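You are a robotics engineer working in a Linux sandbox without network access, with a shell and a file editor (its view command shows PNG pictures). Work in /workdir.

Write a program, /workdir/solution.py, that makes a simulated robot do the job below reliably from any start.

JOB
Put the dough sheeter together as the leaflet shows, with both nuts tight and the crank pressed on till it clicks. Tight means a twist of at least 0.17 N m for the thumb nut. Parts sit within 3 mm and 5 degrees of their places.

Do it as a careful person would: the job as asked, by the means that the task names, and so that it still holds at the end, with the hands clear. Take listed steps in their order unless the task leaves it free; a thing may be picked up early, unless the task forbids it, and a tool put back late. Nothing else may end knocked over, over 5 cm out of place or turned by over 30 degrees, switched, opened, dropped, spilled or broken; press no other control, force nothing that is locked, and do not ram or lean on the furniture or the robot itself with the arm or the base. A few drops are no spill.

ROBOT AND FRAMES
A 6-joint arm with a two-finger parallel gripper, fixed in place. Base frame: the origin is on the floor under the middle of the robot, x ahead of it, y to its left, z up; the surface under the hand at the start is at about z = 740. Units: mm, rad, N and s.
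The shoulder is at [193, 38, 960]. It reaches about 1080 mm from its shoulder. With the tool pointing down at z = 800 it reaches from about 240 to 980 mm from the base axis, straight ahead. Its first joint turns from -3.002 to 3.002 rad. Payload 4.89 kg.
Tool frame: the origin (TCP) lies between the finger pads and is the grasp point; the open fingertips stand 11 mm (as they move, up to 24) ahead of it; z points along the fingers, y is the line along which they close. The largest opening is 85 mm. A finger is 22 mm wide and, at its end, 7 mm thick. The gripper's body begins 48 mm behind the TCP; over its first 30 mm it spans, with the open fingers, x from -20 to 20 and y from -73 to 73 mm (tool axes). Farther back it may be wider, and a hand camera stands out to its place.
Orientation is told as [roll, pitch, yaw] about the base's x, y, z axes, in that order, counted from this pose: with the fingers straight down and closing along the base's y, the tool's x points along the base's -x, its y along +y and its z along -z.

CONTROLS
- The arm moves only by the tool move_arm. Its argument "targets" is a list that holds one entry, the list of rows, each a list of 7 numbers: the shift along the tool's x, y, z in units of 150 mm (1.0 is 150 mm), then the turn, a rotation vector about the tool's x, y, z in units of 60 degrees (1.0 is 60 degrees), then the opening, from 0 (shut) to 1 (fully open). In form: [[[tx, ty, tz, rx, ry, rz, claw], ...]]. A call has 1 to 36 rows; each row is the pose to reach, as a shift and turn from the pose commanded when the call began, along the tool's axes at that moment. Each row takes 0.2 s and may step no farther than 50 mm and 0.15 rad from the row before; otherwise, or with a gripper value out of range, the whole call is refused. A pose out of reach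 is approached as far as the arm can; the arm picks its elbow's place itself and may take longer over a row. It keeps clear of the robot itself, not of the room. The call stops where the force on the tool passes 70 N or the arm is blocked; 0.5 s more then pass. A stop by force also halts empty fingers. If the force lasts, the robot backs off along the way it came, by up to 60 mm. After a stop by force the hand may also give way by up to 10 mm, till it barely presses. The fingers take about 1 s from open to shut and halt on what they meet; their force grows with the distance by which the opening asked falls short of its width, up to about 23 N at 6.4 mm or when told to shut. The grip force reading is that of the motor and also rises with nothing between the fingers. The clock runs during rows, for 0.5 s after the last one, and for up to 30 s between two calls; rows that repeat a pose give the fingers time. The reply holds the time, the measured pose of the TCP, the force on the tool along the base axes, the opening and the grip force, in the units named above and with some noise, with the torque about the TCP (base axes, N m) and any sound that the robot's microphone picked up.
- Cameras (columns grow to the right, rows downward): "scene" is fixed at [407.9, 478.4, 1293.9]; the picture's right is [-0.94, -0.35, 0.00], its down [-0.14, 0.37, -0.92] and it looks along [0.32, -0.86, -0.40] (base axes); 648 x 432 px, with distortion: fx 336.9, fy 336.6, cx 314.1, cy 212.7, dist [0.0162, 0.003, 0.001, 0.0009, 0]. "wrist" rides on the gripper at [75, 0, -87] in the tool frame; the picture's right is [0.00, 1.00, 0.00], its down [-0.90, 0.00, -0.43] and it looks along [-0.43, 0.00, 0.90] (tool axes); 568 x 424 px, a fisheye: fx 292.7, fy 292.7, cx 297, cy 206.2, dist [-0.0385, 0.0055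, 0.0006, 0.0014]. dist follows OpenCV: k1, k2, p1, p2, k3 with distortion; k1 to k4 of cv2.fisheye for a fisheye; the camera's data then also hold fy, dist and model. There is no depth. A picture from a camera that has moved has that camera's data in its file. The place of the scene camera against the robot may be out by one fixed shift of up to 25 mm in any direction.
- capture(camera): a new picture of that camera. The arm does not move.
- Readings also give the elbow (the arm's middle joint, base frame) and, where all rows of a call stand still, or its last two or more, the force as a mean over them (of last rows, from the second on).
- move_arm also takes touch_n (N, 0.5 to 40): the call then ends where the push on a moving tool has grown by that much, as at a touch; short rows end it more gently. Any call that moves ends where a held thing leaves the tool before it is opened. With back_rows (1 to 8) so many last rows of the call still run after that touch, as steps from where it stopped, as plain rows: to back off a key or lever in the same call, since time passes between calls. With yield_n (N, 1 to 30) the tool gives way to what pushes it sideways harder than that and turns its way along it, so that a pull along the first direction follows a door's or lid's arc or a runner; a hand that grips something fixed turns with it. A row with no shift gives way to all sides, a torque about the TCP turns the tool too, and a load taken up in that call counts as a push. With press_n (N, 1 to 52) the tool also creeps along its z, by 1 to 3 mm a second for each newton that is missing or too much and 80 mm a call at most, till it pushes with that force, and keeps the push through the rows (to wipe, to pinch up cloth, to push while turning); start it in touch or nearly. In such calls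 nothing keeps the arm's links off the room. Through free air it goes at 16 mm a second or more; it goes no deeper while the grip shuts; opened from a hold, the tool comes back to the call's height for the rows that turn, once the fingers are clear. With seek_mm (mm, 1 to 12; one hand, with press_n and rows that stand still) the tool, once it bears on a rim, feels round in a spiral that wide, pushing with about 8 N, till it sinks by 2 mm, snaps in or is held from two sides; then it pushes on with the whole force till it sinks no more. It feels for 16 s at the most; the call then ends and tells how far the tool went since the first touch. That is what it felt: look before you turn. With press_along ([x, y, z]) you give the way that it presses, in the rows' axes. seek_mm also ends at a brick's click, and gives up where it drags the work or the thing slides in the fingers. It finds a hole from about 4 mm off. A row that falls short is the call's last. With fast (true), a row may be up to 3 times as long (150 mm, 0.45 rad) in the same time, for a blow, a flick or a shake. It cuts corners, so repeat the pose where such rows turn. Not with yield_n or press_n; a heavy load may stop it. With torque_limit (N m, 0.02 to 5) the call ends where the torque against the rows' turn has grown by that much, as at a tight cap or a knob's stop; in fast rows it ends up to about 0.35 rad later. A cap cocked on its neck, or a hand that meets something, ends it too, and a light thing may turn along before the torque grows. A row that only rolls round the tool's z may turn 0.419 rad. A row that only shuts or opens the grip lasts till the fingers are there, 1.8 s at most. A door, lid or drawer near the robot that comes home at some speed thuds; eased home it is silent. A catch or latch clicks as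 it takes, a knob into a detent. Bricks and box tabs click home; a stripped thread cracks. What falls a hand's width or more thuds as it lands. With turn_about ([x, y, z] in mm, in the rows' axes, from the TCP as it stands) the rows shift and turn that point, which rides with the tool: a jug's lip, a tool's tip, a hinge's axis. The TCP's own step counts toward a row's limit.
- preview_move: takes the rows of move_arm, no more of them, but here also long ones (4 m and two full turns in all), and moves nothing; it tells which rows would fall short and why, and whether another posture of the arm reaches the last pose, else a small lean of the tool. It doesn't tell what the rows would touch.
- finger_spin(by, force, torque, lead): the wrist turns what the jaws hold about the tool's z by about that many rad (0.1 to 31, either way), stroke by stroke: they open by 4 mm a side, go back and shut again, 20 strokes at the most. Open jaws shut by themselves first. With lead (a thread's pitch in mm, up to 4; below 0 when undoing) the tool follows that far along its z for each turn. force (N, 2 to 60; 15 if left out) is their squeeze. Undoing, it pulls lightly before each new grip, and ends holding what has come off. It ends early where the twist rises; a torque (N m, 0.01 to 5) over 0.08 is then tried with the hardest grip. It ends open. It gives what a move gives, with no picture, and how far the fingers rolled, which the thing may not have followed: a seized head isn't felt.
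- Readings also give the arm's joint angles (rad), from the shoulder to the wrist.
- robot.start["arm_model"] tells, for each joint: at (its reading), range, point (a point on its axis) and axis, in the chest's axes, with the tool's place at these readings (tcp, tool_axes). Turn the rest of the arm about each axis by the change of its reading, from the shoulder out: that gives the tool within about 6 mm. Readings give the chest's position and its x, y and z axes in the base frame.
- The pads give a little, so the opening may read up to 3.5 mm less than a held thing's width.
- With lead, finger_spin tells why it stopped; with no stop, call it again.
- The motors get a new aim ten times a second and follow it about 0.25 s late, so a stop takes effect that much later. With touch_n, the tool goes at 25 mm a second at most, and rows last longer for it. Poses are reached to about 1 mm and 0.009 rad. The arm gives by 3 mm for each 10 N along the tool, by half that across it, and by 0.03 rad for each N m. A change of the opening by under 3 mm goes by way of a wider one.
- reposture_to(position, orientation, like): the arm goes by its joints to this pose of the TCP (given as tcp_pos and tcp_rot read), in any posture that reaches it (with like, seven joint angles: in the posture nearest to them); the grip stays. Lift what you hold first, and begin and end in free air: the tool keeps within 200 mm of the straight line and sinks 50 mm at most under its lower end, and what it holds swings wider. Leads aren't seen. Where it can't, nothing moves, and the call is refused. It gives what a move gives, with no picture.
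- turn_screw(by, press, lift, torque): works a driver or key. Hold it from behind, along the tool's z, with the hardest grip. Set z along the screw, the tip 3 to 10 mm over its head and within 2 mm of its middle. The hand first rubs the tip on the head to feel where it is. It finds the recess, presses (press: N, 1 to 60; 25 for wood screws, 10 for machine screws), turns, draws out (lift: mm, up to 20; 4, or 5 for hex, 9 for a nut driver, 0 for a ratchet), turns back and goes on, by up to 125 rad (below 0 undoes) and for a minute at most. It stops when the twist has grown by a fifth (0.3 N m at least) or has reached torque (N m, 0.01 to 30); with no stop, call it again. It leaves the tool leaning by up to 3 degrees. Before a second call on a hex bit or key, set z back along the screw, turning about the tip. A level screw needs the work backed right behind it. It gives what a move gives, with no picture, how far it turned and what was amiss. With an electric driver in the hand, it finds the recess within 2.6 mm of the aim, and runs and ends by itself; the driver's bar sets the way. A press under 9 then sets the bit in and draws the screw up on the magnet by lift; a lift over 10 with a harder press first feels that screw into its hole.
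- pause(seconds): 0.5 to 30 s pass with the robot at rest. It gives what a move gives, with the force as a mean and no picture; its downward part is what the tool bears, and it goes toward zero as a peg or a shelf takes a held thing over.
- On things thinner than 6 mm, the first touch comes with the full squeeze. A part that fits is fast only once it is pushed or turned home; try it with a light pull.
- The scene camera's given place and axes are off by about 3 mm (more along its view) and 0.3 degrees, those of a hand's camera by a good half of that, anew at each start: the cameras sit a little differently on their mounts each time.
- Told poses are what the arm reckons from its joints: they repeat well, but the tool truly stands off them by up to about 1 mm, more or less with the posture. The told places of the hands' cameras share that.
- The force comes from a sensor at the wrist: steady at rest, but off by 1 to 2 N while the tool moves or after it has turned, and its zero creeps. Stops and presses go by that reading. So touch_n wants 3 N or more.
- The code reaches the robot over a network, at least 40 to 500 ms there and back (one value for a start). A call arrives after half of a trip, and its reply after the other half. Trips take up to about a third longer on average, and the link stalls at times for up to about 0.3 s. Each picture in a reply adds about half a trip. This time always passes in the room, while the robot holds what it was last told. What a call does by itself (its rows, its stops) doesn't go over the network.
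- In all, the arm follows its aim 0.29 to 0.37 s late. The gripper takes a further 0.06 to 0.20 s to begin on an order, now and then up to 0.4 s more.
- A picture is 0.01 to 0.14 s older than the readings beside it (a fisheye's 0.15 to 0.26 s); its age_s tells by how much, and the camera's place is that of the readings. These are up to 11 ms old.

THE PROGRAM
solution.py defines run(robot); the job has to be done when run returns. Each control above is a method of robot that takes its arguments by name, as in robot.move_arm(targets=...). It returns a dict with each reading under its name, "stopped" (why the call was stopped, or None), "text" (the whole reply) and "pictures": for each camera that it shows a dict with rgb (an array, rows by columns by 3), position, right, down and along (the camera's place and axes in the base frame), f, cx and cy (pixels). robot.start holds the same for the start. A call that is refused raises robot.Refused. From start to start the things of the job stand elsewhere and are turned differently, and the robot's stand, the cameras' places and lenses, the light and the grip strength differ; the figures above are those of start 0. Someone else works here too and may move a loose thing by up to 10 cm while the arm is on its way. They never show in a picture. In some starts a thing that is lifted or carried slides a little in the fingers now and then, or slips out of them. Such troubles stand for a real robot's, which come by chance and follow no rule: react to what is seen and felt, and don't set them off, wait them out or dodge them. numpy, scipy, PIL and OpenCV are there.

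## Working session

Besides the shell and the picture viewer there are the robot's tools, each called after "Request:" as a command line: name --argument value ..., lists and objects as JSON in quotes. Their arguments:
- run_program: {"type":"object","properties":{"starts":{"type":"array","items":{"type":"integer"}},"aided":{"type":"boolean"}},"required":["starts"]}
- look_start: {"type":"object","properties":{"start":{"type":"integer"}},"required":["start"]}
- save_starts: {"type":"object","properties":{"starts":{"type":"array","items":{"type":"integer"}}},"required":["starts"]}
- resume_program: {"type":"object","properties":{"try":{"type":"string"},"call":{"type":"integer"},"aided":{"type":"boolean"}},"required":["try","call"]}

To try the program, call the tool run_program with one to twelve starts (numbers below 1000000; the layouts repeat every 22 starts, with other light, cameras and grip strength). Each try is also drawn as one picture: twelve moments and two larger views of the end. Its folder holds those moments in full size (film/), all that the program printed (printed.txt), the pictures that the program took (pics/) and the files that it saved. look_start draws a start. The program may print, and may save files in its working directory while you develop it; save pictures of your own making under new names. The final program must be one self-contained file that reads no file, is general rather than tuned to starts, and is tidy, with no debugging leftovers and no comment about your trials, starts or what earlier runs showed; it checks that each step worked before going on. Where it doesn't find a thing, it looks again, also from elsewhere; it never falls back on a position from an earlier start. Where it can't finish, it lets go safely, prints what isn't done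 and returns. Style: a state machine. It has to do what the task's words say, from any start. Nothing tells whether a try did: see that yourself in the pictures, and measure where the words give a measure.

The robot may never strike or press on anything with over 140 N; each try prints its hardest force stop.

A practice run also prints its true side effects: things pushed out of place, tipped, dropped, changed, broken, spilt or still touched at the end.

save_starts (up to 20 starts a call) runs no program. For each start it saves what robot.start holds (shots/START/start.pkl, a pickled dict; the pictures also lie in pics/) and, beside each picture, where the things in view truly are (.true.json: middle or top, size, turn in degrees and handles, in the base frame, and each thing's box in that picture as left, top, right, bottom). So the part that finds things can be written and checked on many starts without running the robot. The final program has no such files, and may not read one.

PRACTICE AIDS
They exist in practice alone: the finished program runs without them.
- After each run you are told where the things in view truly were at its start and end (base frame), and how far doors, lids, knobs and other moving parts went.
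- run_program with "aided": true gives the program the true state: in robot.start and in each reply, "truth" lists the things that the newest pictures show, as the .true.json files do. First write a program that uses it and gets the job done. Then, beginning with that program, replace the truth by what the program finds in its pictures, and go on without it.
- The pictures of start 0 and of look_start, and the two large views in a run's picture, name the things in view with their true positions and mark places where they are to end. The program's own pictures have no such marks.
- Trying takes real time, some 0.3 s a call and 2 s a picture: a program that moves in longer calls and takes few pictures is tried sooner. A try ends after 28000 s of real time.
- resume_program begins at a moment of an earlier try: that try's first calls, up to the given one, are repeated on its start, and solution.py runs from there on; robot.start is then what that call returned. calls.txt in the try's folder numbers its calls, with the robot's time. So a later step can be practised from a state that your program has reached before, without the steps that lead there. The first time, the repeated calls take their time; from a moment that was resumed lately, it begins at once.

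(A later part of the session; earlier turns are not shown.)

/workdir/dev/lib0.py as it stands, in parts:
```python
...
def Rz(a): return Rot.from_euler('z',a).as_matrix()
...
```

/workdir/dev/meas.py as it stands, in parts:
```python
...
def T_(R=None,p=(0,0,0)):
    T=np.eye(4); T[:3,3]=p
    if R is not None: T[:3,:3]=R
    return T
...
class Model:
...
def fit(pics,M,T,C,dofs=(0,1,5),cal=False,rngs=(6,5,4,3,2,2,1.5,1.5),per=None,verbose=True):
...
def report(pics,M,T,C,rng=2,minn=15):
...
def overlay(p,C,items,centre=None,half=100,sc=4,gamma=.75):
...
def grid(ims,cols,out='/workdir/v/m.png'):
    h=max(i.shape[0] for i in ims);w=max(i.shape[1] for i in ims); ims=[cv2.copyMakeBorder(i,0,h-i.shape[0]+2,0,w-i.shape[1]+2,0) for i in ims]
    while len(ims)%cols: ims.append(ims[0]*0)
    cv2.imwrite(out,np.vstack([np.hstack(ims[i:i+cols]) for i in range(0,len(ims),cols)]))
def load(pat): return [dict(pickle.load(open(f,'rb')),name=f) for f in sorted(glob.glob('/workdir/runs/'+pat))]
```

View /workdir/v/leaflet.png

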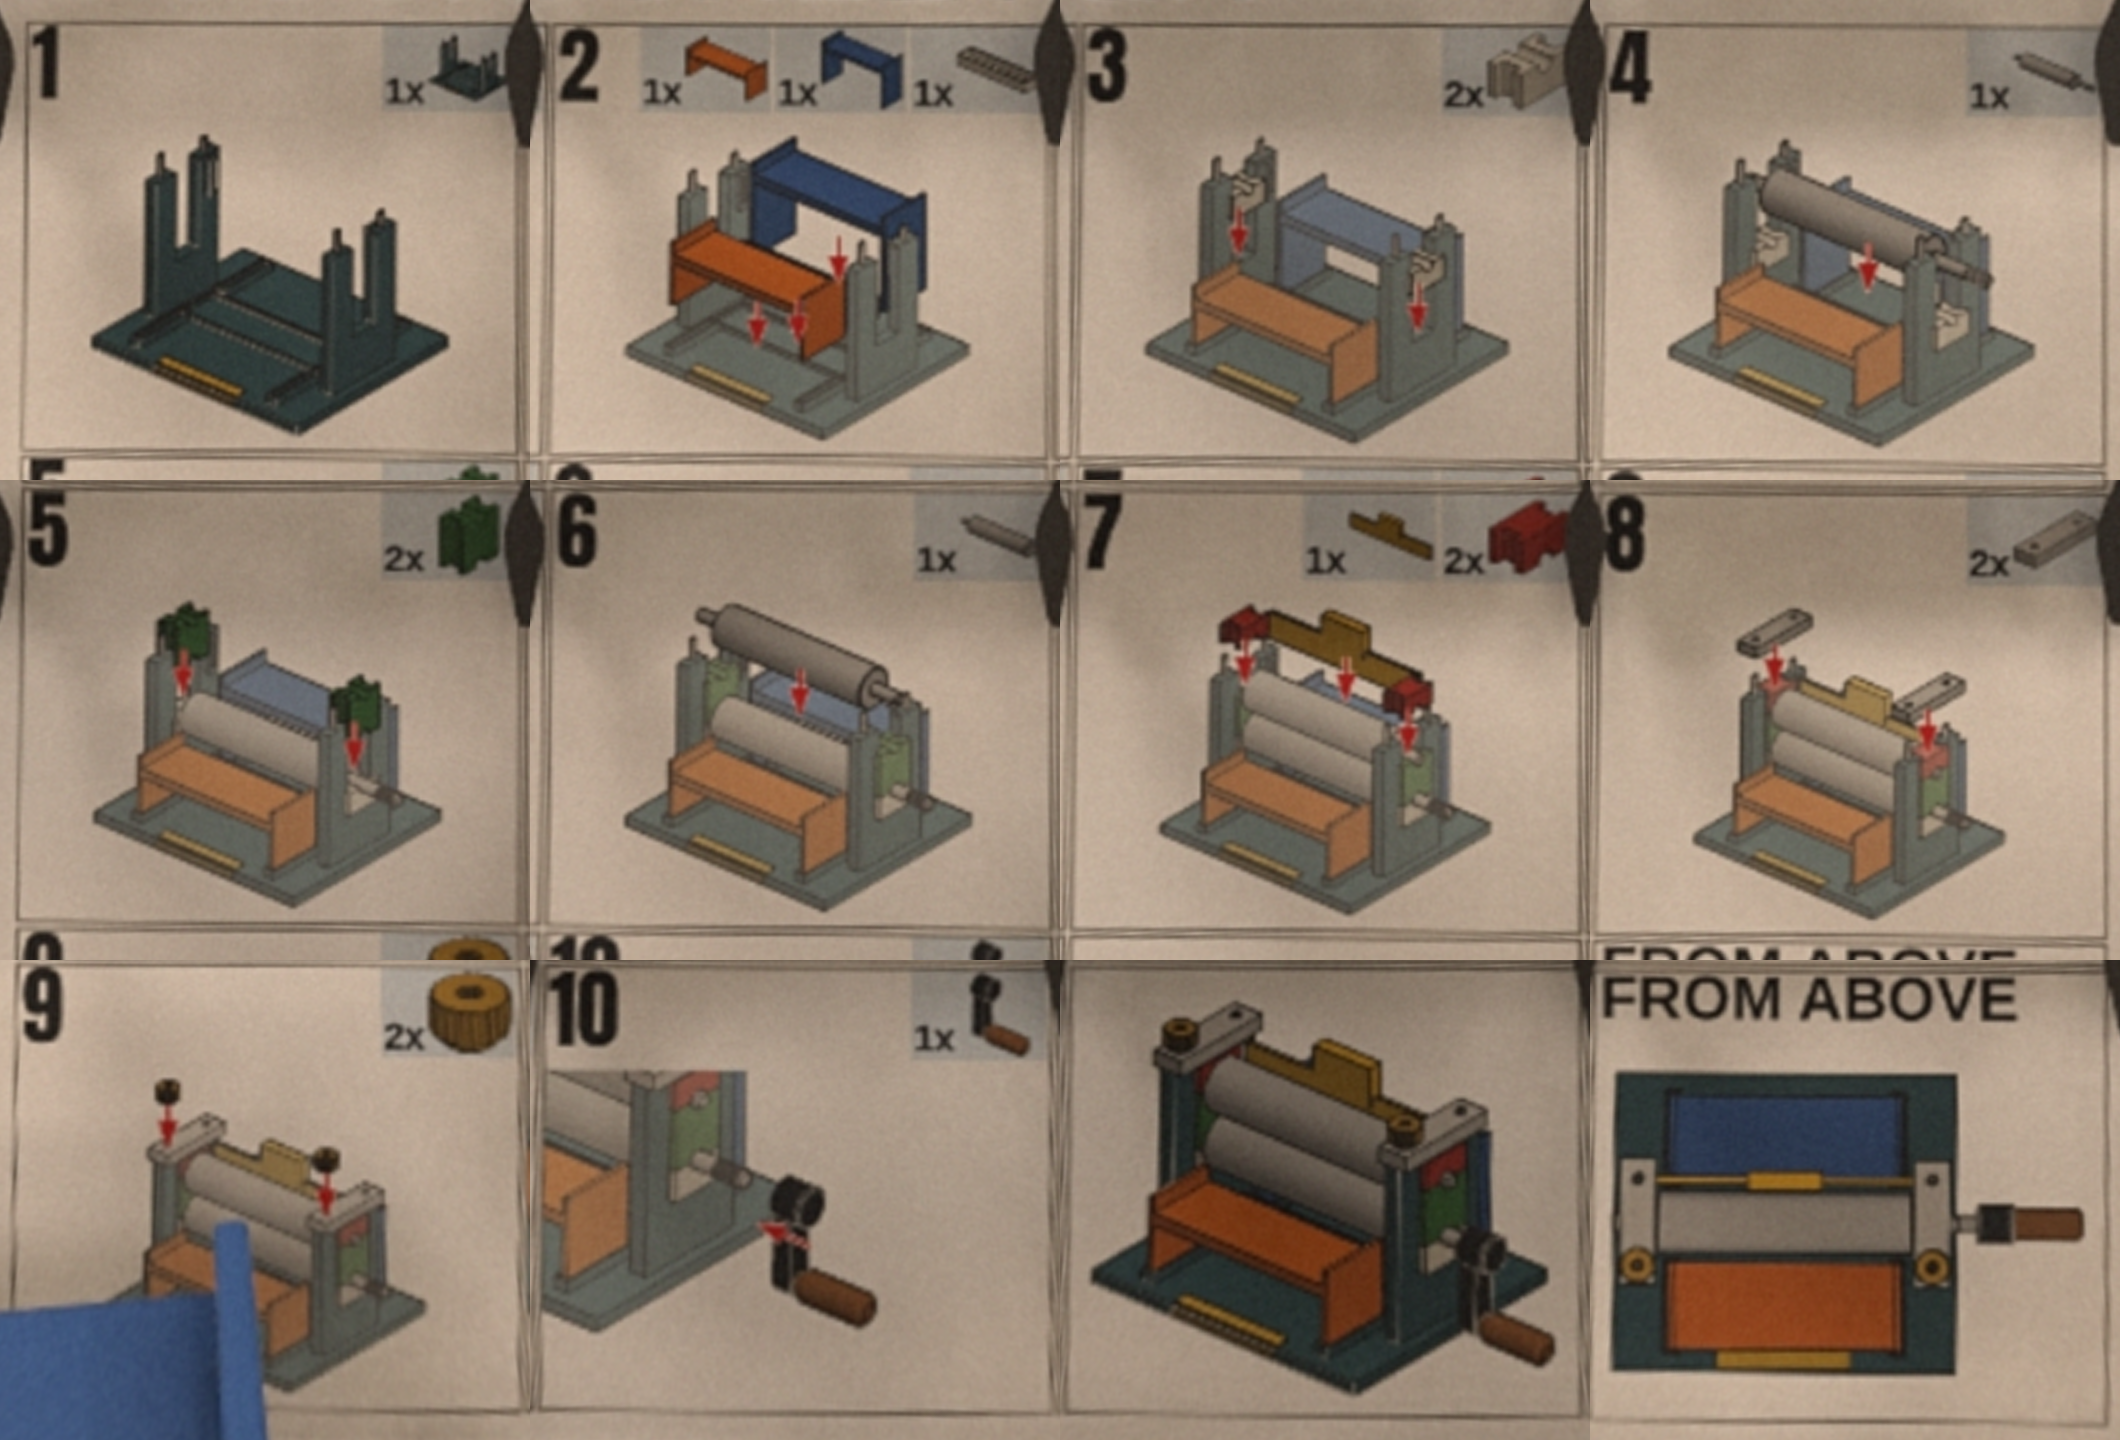

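View /workdir/start0/pics/000_scene.png

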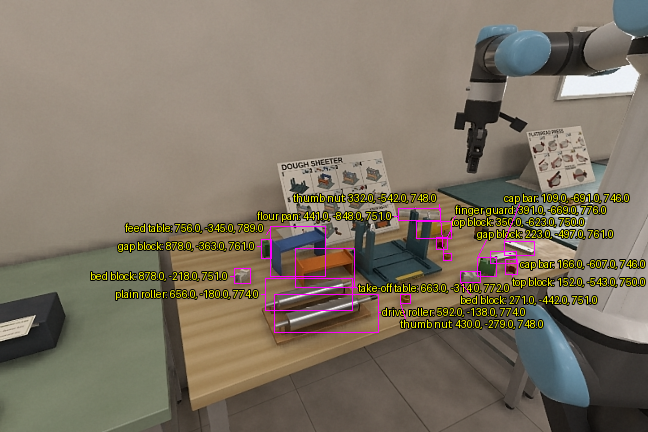

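View /workdir/v/lay.png

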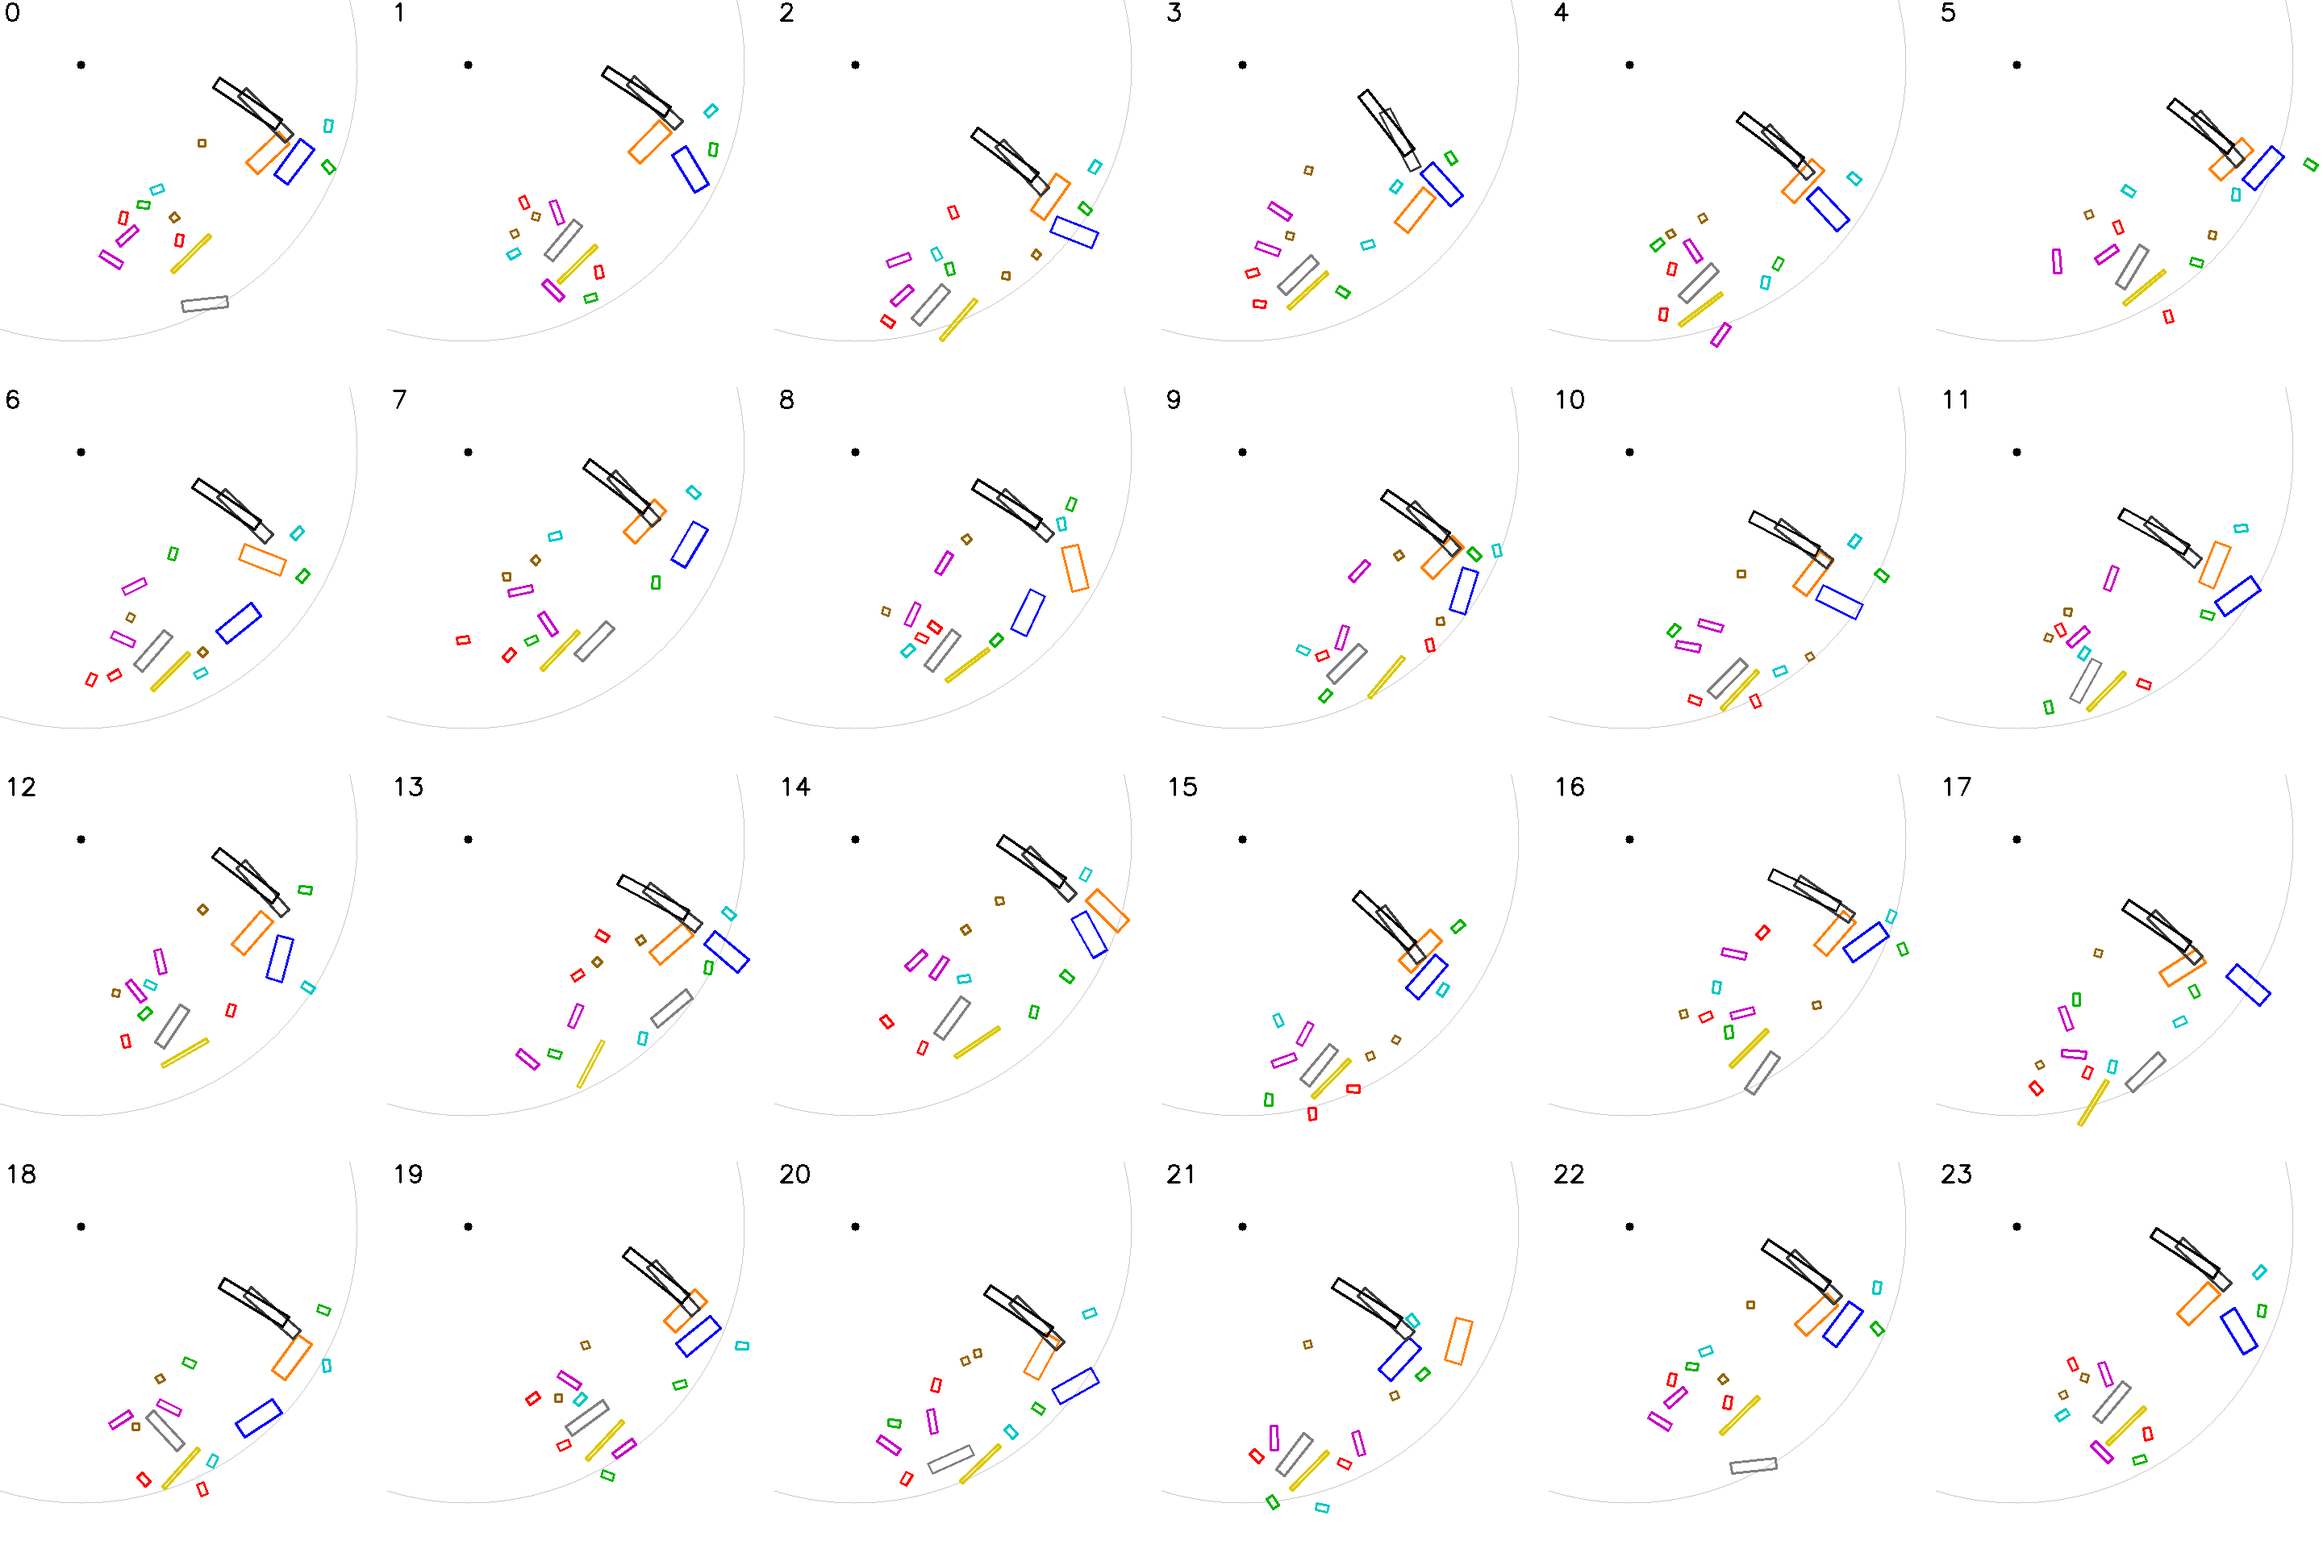

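View /workdir/v/sheet_wrist0.png

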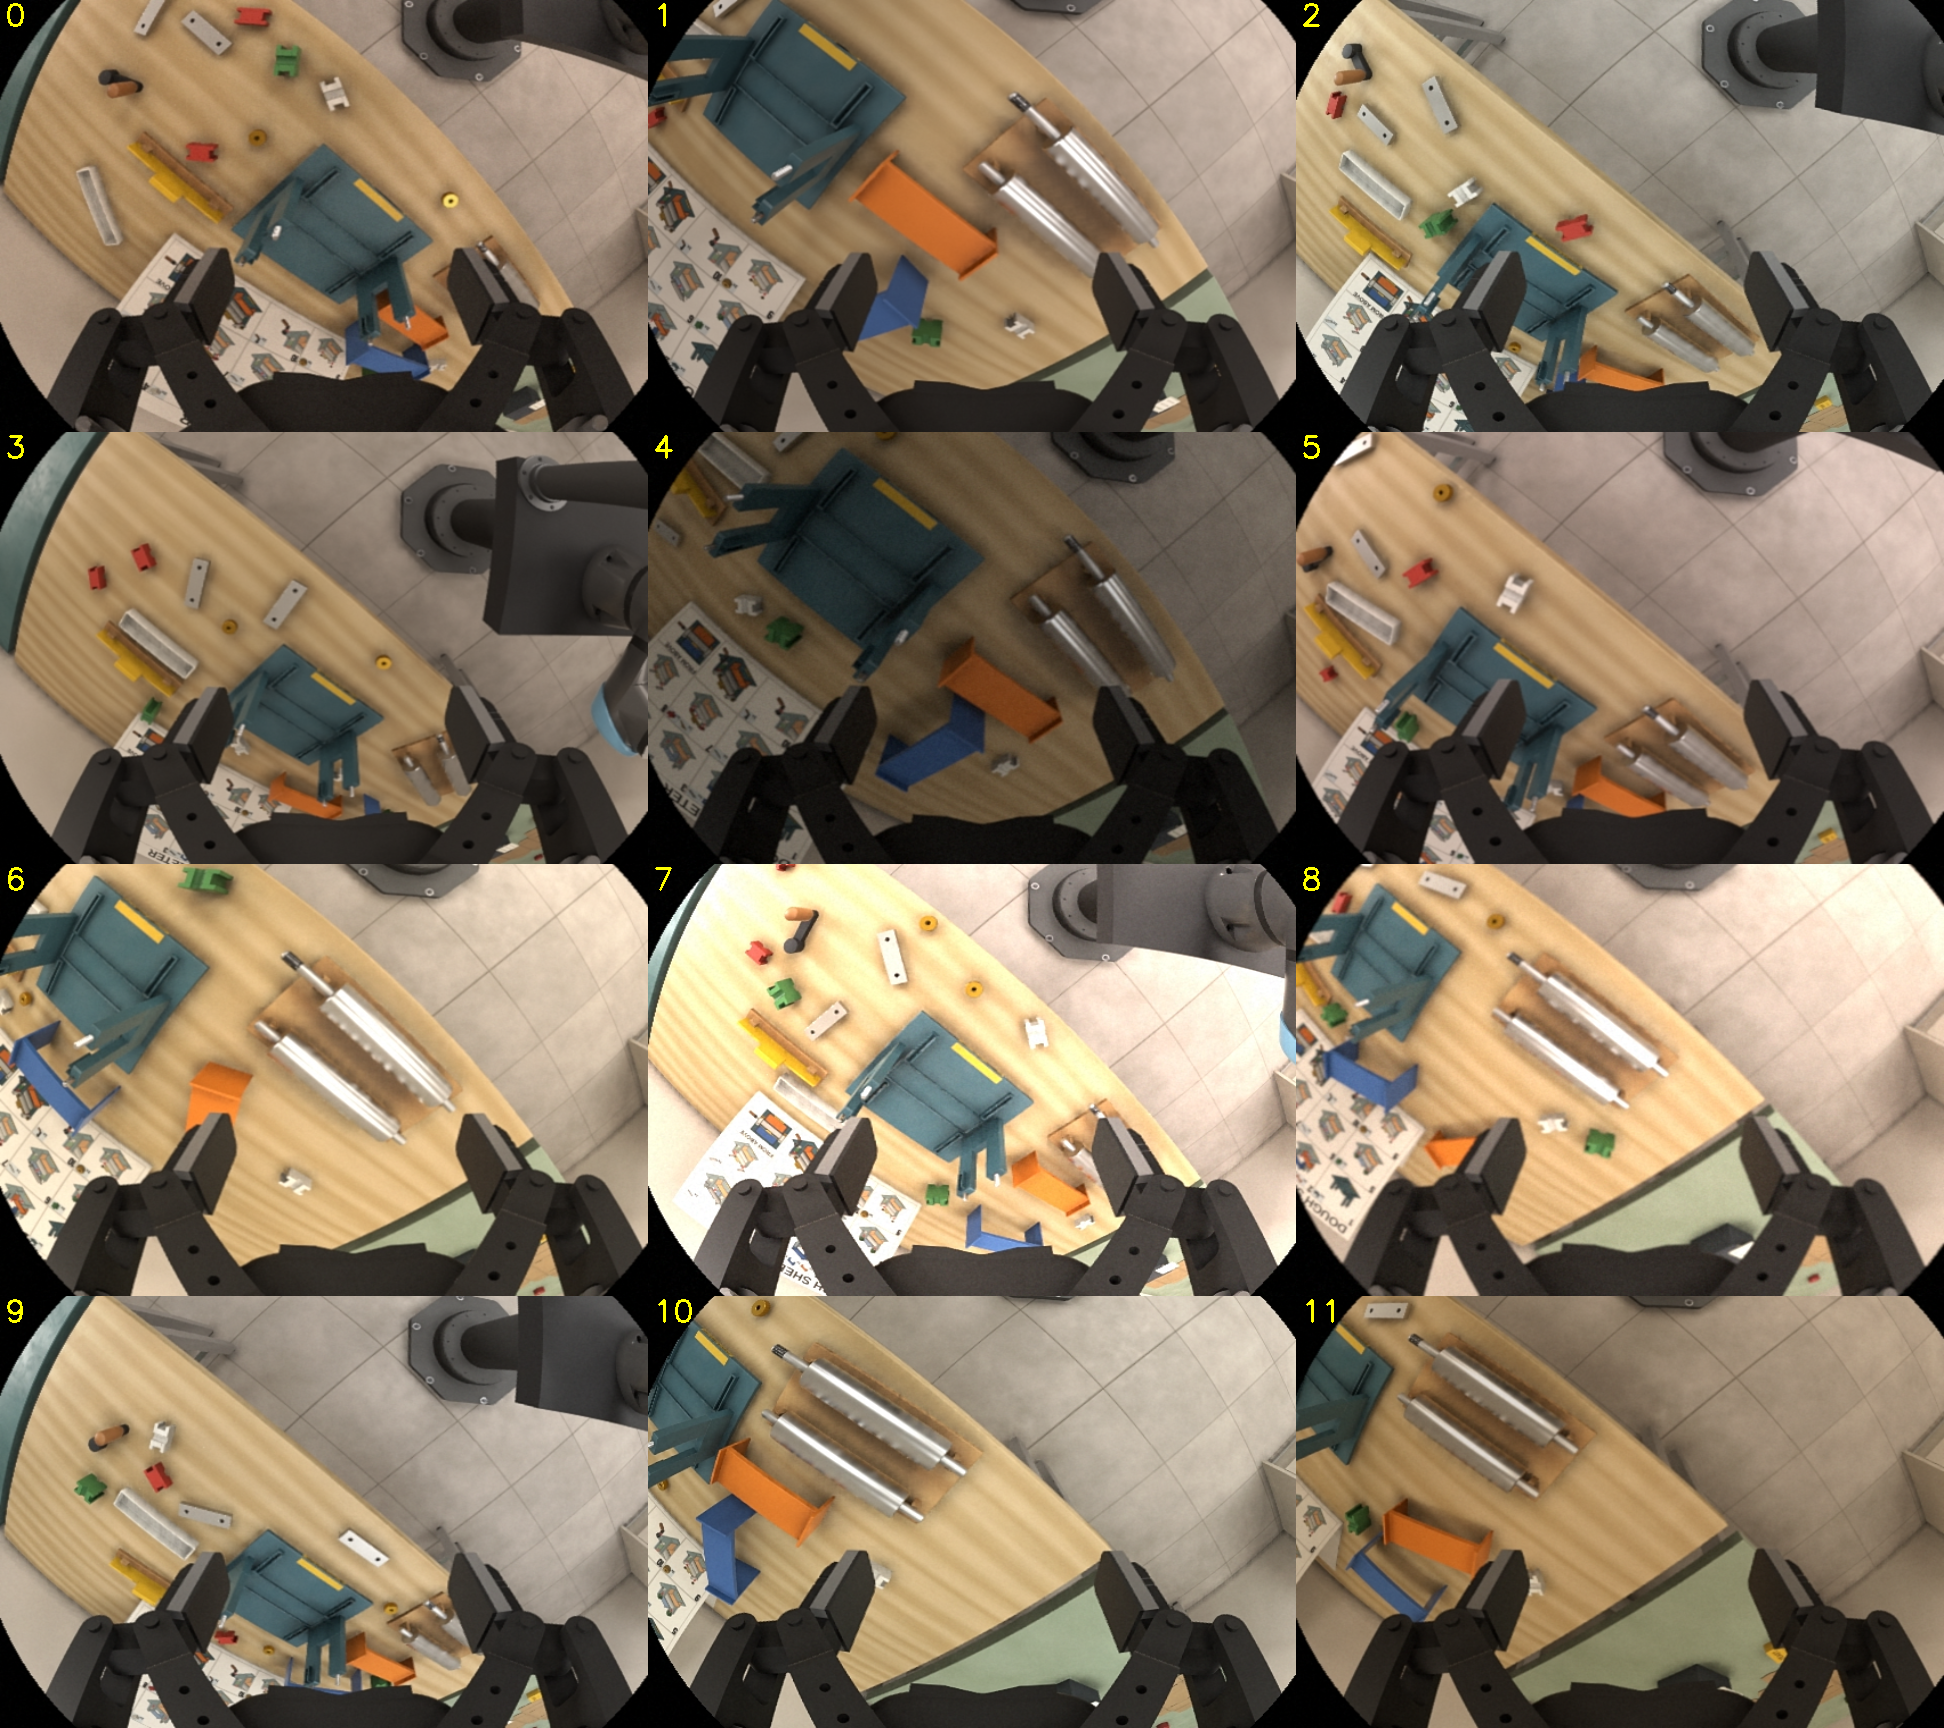

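```bash
cd /workdir && cat dev/lay.py dev/m2.py dev/m6.py; ls runs/004_start0 runs/005_start0 runs/006_start0 runs/007_start0 | tr '\n' ' '; echo; ls -R shots/0; cat shots/0/pics/*wrist.true.json | head -c 1500
```

```text
import json,numpy as np,cv2
ims=[]
for s in range(24):
    T={}
    for c in ['scene','wrist']:
        for t in json.load(open(f'shots/{s}/pics/000_{c}.true.json'))['things']:
            T[(t['name'],tuple(t['centre']))]=t
    im=np.full((480,480,3),255,np.uint8)
    P=lambda p:(int(100+p[0]*.35),int(80-p[1]*.35))
    cv2.circle(im,P((0,0)),5,0,-1)
    cv2.circle(im,P((0,0)),int(980*.35),(200,200,200),1)
    col={'feed table':(255,0,0),'take-off table':(0,128,255),'flour pan':(128,128,128),'bed block':(200,200,0),'gap block':(0,180,0),'top block':(0,0,255),'plain roller':(60,60,60),'drive roller':(0,0,0),'finger guard':(0,200,220),'cap bar':(200,0,200),'thumb nut':(0,100,150)}
    for t in T.values():
        sz=t['size']; 
        if 'roller' in t['name']: sz=[sz[2],40]
        a=np.radians(t['yaw']);R=np.array([[np.cos(a),-np.sin(a)],[np.sin(a),np.cos(a)]])
        pts=[P(np.array(t['centre'][:2])+R@np.array([i*sz[0]/2,j*sz[1]/2])) for i,j in[(1,1),(1,-1),(-1,-1),(-1,1)]]
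        cv2.polylines(im,[np.array(pts)],True,col.get(t['name'],(0,0,0)),2)
    cv2.putText(im,str(s),(5,25),0,1,0,2)
    ims.append(im)
    print(s,len(T),sorted(set((t['name'],tuple(t['size']),t['tilt'],tuple(t['foot_top_z'])) for t in T.values())) if s in(0,) else hash(str(sorted(set((t['name'],tuple(t['size']),t['tilt'],tuple(t['foot_top_z'])) for t in T.values())))), max(np.hypot(*t['centre'][:2]) for t in T.values()),min(np.hypot(*t['centre'][:2]) for t in T.values()), [(t['name'][:4],t['yaw']) for t in T.values() if 'roller' in t['name'] or 'table' in t['name'] or 'guard' in t['name']])
cv2.imwrite('v/lay.png',np.vstack([np.hstack(ims[i:i+6]) for i in range(0,24,6)]))
from meas import *
import meas
H=load('007_start0/snap*hand.pkl')
def pjs(p,c):
    K=np.array([[p['f'],0,p['cx']],[0,p['fy'],p['cy']],[0,0,1]]); return cv2.projectPoints(c,np.zeros(3),np.zeros(3),K,np.array(p['dist'],float))[0][:,0]
meas.pj=pjs
ims=[]
for i,ax in((0,1),(2,0),(9,1),(3,0)):
    p=H[i]; T=T_(rotm(p['tcp_rot']),p['tcp_pos']); ims.append(ortho(p,np.eye(4),T,ax,0,(-130,130),(-300,50),sc=2,tick=10))
grid(ims,4)
ims=[]
for i in(2,4,5,6,7,8):
    p=H[i]; T=T_(rotm(p['tcp_rot']),p['tcp_pos']); ims.append(ortho(p,np.eye(4),T,0,0,(-100,100),(-150,50),sc=3,tick=10,gamma=.45))
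grid(ims,3,'../v/m2.png')
from meas import *
TF,C,pp=pickle.load(open('/tmp/f.pkl','rb'))
def table(h,d,t=6): return Model([(-78,-75,-29,29,0,h),(75,78,-29,29,0,h),(-75,75,-29,29,d-t,d)],step=3)
pan=Model([(-80,80,-19,19,0,1.5),(-80,80,17.5,19,1.5,22),(-80,80,-17.5,-19,1.5,22),(78.5,80,-17.5,17.5,1.5,22),(-78.5,-80,-17.5,17.5,1.5,22)],step=3)
guard=Model([(-92,92,-1.5,1.5,0,30),(-25,25,-6,6,26,52)],step=3)
crank=Model([(0,50,-8,8,0,12)],cyls=[((0,0,0),(0,0,22),11),((50,0,14),(50,0,60),10),((50,0,0),(50,0,12),8)])
nut=Model([],cyls=[((0,0,4),(0,0,16),11.8),((0,0,0),(0,0,4),7)],rings=[((0,0,16),(0,0,1),3.5)])
drive=Model([],cyls=[((-85,0,0),(85,0,0),20),((-116,0,0),(-85,0,0),6),((85,0,0),(150,0,0),6)],step=3)
plain=Model([],cyls=[((-85,0,0),(85,0,0),20),((-116,0,0),(-85,0,0),6),((85,0,0),(116,0,0),6)],step=3)
ims=[]
L=lambda *a:sum((load(x) for x in a),[])
S=[(table(64,56),[663,-314,740],-137,L('005_start0/snap_02[0123]*','006_start0/snap_00[345]*')),
(table(98,90),[756,-345,740],-127,L('006_start0/snap*feed.pkl','005_start0/snap_02[01]*')),
(pan,[441,-848,740],-174,L('006_start0/snap*pan.pkl','007_start0/snap_040*')),
(guard,[391,-669,750],-136,L('007_start0/snap*guard.pkl','006_start0/snap_037*','007_start0/snap_038*')),
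(drive,[592+12,-138+12,774],-134,L('006_start0/snap*rollers.pkl','006_start0/snap*drive.pkl')),
]
for M,c,yw,q in S:
    T,_,q=fit(q,M,T_(Rz(np.radians(yw)),c),C,dofs=(0,1,2,5),per=.3,rngs=(8,6,4,3,2,2))
    report(q,M,T,C,4,35)
    ims+=[overlay(p,C,[(M,T)],half=140,sc=1.8) for p in q[:4]]
grid(ims,4)
ims=[]
for M,c,yw,q in [(crank,[212,-766,740],63,L('007_start0/snap*crank.pkl','006_start0/snap*crank.pkl')),(nut,[430,-279,740],0,L('007_start0/snap*nut.pkl','006_start0/snap_043*'))]:
    T,_,q=fit(q,M,T_(Rz(np.radians(yw)),c),C,dofs=(0,1,2,5),per=.3,rngs=(10,8,6,4,3,2,2))
    report(q,M,T,C,3,25)
    ims+=[overlay(p,C,[(M,T)],half=90,sc=2.7) for p in q[:8]]
grid(ims,4,'../v/m2.png')
runs/004_start0: calls.txt film film.png pics printed.txt snap_000_frame.pkl snap_001_leaf.pkl snap_002_leaf.pkl snap_003_leaf.pkl snap_004_leaf.pkl snap_005_leaf.pkl snap_006_leaf.pkl snap_007_leaf.pkl solution.py  runs/005_start0: calls.txt film film.png pics printed.txt snap_000_leaf.pkl snap_001_leaf.pkl snap_002_leaf.pkl snap_003_leaf.pkl snap_004_leaf.pkl snap_005_leaf.pkl snap_006_leaf.pkl snap_007_leaf.pkl snap_008_leaf.pkl snap_009_leaf.pkl snap_010_leaf.pkl snap_011_leaf.pkl snap_012_leaf.pkl snap_013_frame.pkl snap_014_frame.pkl snap_015_frame.pkl snap_016_frame.pkl snap_017_frame.pkl snap_018_frame.pkl snap_019_frame.pkl snap_020_frame.pkl snap_021_frame.pkl snap_022_frame.pkl snap_023_frame.pkl snap_024_frame.pkl snap_025_scene.pkl solution.py  runs/006_start0: calls.txt film film.png pics printed.txt snap_000_post.pkl snap_001_post.pkl snap_002_post.pkl snap_003_post.pkl snap_004_post.pkl snap_005_post.pkl snap_006_post.pkl snap_007_post.pkl snap_008_post.pkl snap_009_post.pkl snap_010_base.pkl snap_011_base.pkl snap_012_base.pkl snap_013_base.pkl snap_014_bed.pkl snap_015_bed.pkl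 snap_016_bed.pkl snap_017_bed.pkl snap_018_bed.pkl snap_019_gap.pkl snap_020_gap.pkl snap_021_gap.pkl snap_022_gap.pkl snap_023_top.pkl snap_024_top.pkl snap_025_top.pkl snap_026_top.pkl snap_027_cap.pkl snap_028_cap.pkl snap_029_cap.pkl snap_030_crank.pkl snap_031_crank.pkl snap_032_crank.pkl snap_033_crank.pkl snap_034_crank.pkl snap_035_guard.pkl snap_036_guard.pkl snap_037_guard.pkl snap_038_pan.pkl snap_039_pan.pkl snap_040_pan.pkl snap_041_nut.pkl snap_042_nut.pkl snap_043_nut.pkl snap_044_drive.pkl snap_045_drive.pkl snap_046_drive.pkl snap_047_drive.pkl snap_048_rollers.pkl snap_049_rollers.pkl snap_050_table.pkl snap_051_table.pkl snap_052_table.pkl snap_053_feed.pkl snap_054_feed.pkl snap_055_feed.pkl solution.py  runs/007_start0: calls.txt film film.png pics printed.txt snap_000_hand.pkl snap_001_hand.pkl snap_002_hand.pkl snap_003_hand.pkl snap_004_hand.pkl snap_005_fing.pkl snap_006_hand.pkl snap_007_fing.pkl snap_008_hand.pkl snap_009_fing.pkl snap_010_hand.pkl snap_011_fing.pkl snap_012_hand.pkl snap_013_fing.pkl snap_014_hand.pkl snap_015_nut.pkl snap_016_nut.pkl snap_017_nut.pkl snap_018_gap.pkl snap_019_gap.pkl snap_020_gap.pkl snap_021_gap.pkl snap_022_cap.pkl snap_023_cap.pkl snap_024_cap.pkl snap_025_cap.pkl snap_026_cap.pkl snap_027_cap.pkl snap_028_cap.pkl snap_029_cap.pkl snap_030_cap.pkl snap_031_cap.pkl snap_032_cap.pkl snap_033_cap.pkl snap_034_guard.pkl snap_035_guard.pkl snap_036_crank.pkl snap_037_crank.pkl snap_038_crank.pkl snap_039_post.pkl snap_040_post.pkl snap_041_post.pkl snap_042_post.pkl snap_043_post.pkl snap_044_base.pkl snap_045_base.pkl solution.py 
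shots/0:
pics
start.pkl

shots/0/pics:
000_scene.json
000_scene.png
000_scene.true.json
000_wrist.json
000_wrist.png
000_wrist.true.json
{"time_s": 0.0, "things": [{"name": "feed table", "centre": [756.0, -345.0, 789.0], "size": [156.0, 58.0, 98.0], "yaw": -127.0, "tilt": 0, "foot_top_z": [740.0, 838.0], "box": [302, 310, 383, 377]}, {"name": "take-off table", "centre": [663.0, -314.0, 772.0], "size": [156.0, 58.0, 64.0], "yaw": -137.0, "tilt": 0, "foot_top_z": [740.0, 804.0], "box": [327, 280, 399, 347]}, {"name": "flour pan", "centre": [441.0, -848.0, 751.0], "size": [160.0, 38.0, 22.0], "yaw": -174.0, "tilt": 0, "foot_top_z": [740.0, 762.0], "box": [66, 159, 110, 242]}, {"name": "bed block", "centre": [878.0, -218.0, 751.0], "size": [24.0, 42.0, 22.0], "yaw": -4.0, "tilt": 0, "foot_top_z": [740.0, 762.0], "box": [373, 351, 393, 365]}, {"name": "bed block", "centre": [271.0, -442.0, 751.0], "size": [24.0, 42.0, 22.0], "yaw": 109.0, "tilt": 0, "foot_top_z": [740.0, 762.0], "box": [279, 76, 306, 109]}, {"name": "gap block", "centre": [878.0, -363.0, 761.0], "size": [24.0, 42.0, 43.0], "yaw": 41.0, "tilt": 0, "foot_top_z": [740.0, 783.0], "box": [317, 359, 333, 369]}, {"name": "gap block", "centre": [223.0, -497.0, 761.0], "size": [24.0, 42.0, 43.0], "yaw": -96.0, "tilt": 0, "foot_top_z": [740.0, 783.0], "box": [240, 43, 265, 77]}, {"name": "top block", "centre": [350.0, -623.0, 750.0], "size": [24.0, 42.0, 21.0], "yaw": 172.0, "tilt": 0, "foot_top_z": [740.0, 761.0], "box": [162, 138, 192, 161]}, {"name": "top block", "centre": [152.0, -543.0, 750.0], "size": [24.0, 42.0, 21.0], "yaw": -11.0, "tilt": 0, "foot_
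```

```bash
cd /workdir/dev && cat m1.py m3.py && cat > m7.py <<'E'
from meas import *
TF,C,pp=pickle.load(open('/tmp/f.pkl','rb'))
L=lambda *a:sum((load(x) for x in a),[])
crank=Model([(0,58,-8,8,0,12)],cyls=[((0,0,0),(0,0,22),12.5),((58,0,14),(58,0,64),10)])
q=L('007_start0/snap*crank.pkl','006_start0/snap*crank.pkl')
T,_,q=fit(q,crank,T_(Rz(np.radians(62)),[207,-773,740]),C,dofs=(0,1,5),per=.3,rngs=(6,4,3,2,2))
report(q,crank,T,C,4,20)
grid([overlay(p,C,[(crank,T)],half=90,sc=2.7,gamma=.5) for p in q[:8]],4,'../v/m2.png')
E
python m7.py
```

```text
from meas import *
pics=load('005_start0/snap*frame.pkl')+load('006_start0/snap*post.pkl')+load('006_start0/snap*base.pkl')
lab=[(-45,-97,13),(45,-97,13),(45,-85,13),(-45,-85,13)]
B=[(-115,115,-100,100,0,12)]
for s in(1,-1): B+=[(s*93,s*105,-42,42,12,58),(s*93,s*105,15,42,58,147),(s*93,s*105,-15,-42,58,147)]
M=Model(B,lines=[(lab[i],lab[i-1]) for i in range(4)],step=3)
T=T_(Rz(np.radians(-135)),[495,-444,740]);C=np.eye(4)
T,C,_=fit(pics,M,T,C,dofs=(0,1,2,5),cal=True,rngs=(4,3,2,2))
T,C,pp=fit(pics,M,T,C,dofs=(0,1,2,3,4,5),cal=True,per=.3,rngs=(2,2,2))
report(pp,M,T,C,2.5,100)
pickle.dump((T,C,pp),open('/tmp/f.pkl','wb'))
q=pp[12:]
grid([ortho(q[0],C,T,2,147,(70,130),(-50,50)),ortho(q[9],C,T,2,147,(70,130),(-50,50)),ortho(q[3],C,T,2,147,(-130,-70),(-50,50)),ortho(q[1],C,T,2,147,(70,130),(-50,50))],4)
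grid([ortho(q[2],C,T,0,93,(-55,55),(85,175)),ortho(q[5],C,T,0,-93,(-55,55),(85,175)),ortho(q[6],C,T,0,105,(-55,55),(85,175)),ortho(q[8],C,T,1,22,(50,160),(85,175))],2,'../v/m2.png')
from meas import *
T,C,pp=pickle.load(open('/tmp/f.pkl','rb'))
P=load('007_start0/snap*cap.pkl')
M=Model([(-12,12,-42,42,0,12)])
ims=[]
for c,yw,q in(([166,-607,740.5],131,P[:6]),([109,-691,740.5],59,P[6:])):
    T,_,q=fit(q,M,T_(Rz(np.radians(yw)),c),C,dofs=(0,1,2,5),per=.3)
    report(q,M,T,C,2,30)
    for i,p in enumerate(q): ims.append(ortho(p,C,T,2,12,(-15,15),(14,46) if i<3 else (-46,-14),sc=10,gamma=.8))
grid(ims,6,'../v/m2.png')
pose [ 206.32 -773.    740.  ] [ 0.    0.   61.27] med res [0.67 0.43 0.71 0.77 0.31 0.5  0.4  1.34]
shifts [[ 0.07 -0.1  -0.19  0.23 -0.01  0.22 -0.13 -0.1 ]
 [-0.15 -0.11  0.19  0.2   0.13 -0.09 -0.09 -0.09]
 [ 0.01  0.02 -0.08 -0.11 -0.22 -0.03  0.05 -0.12]]
[ 0. -8.  0.]->[58. -8.  0.]                       n=  61 views= 3 shift [ 0.   -0.57 -1.05] res 0.54
[ 0. -8. 12.]->[58. -8. 12.]                       n= 100 views= 7 shift [-0.   -0.26  0.84] res 0.74
[0. 8. 0.]->[58.  8.  0.]                          n=  75 views= 4 shift [ 0.   -0.05 -0.19] res 0.16
[ 0.  8. 12.]->[58.  8. 12.]                       n=  80 views= 7 shift [-0.    0.15  0.32] res 0.35
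ring (0, 0, 0) r12.5                               n=  88 views= 8 shift [0.54 0.3  0.01 0.46] res 0.18
ring (0, 0, 22) r12.5                              n= 264 views= 8 shift [0.53 0.31 0.88 0.41] res 0.24
ring (58, 0, 14) r10                               n=  61 views= 8 shift [-1.11 -0.19  1.1  -0.61] res 1.35
ring (58, 0, 64) r10                               n= 175 views= 8 shift [-0.83 -0.2   1.11  0.47] res 0.77
side ((0, 0, 0), (0, 0, 22), 12.5)                 n= 101 views= 7 shift [ 0.58  0.28 -0.   -0.33] res 0.22
side ((58, 0, 14), (58, 0, 64), 10)                n= 257 views= 7 shift [-1.1  -0.32 -0.01 -0.89] res 0.23
```

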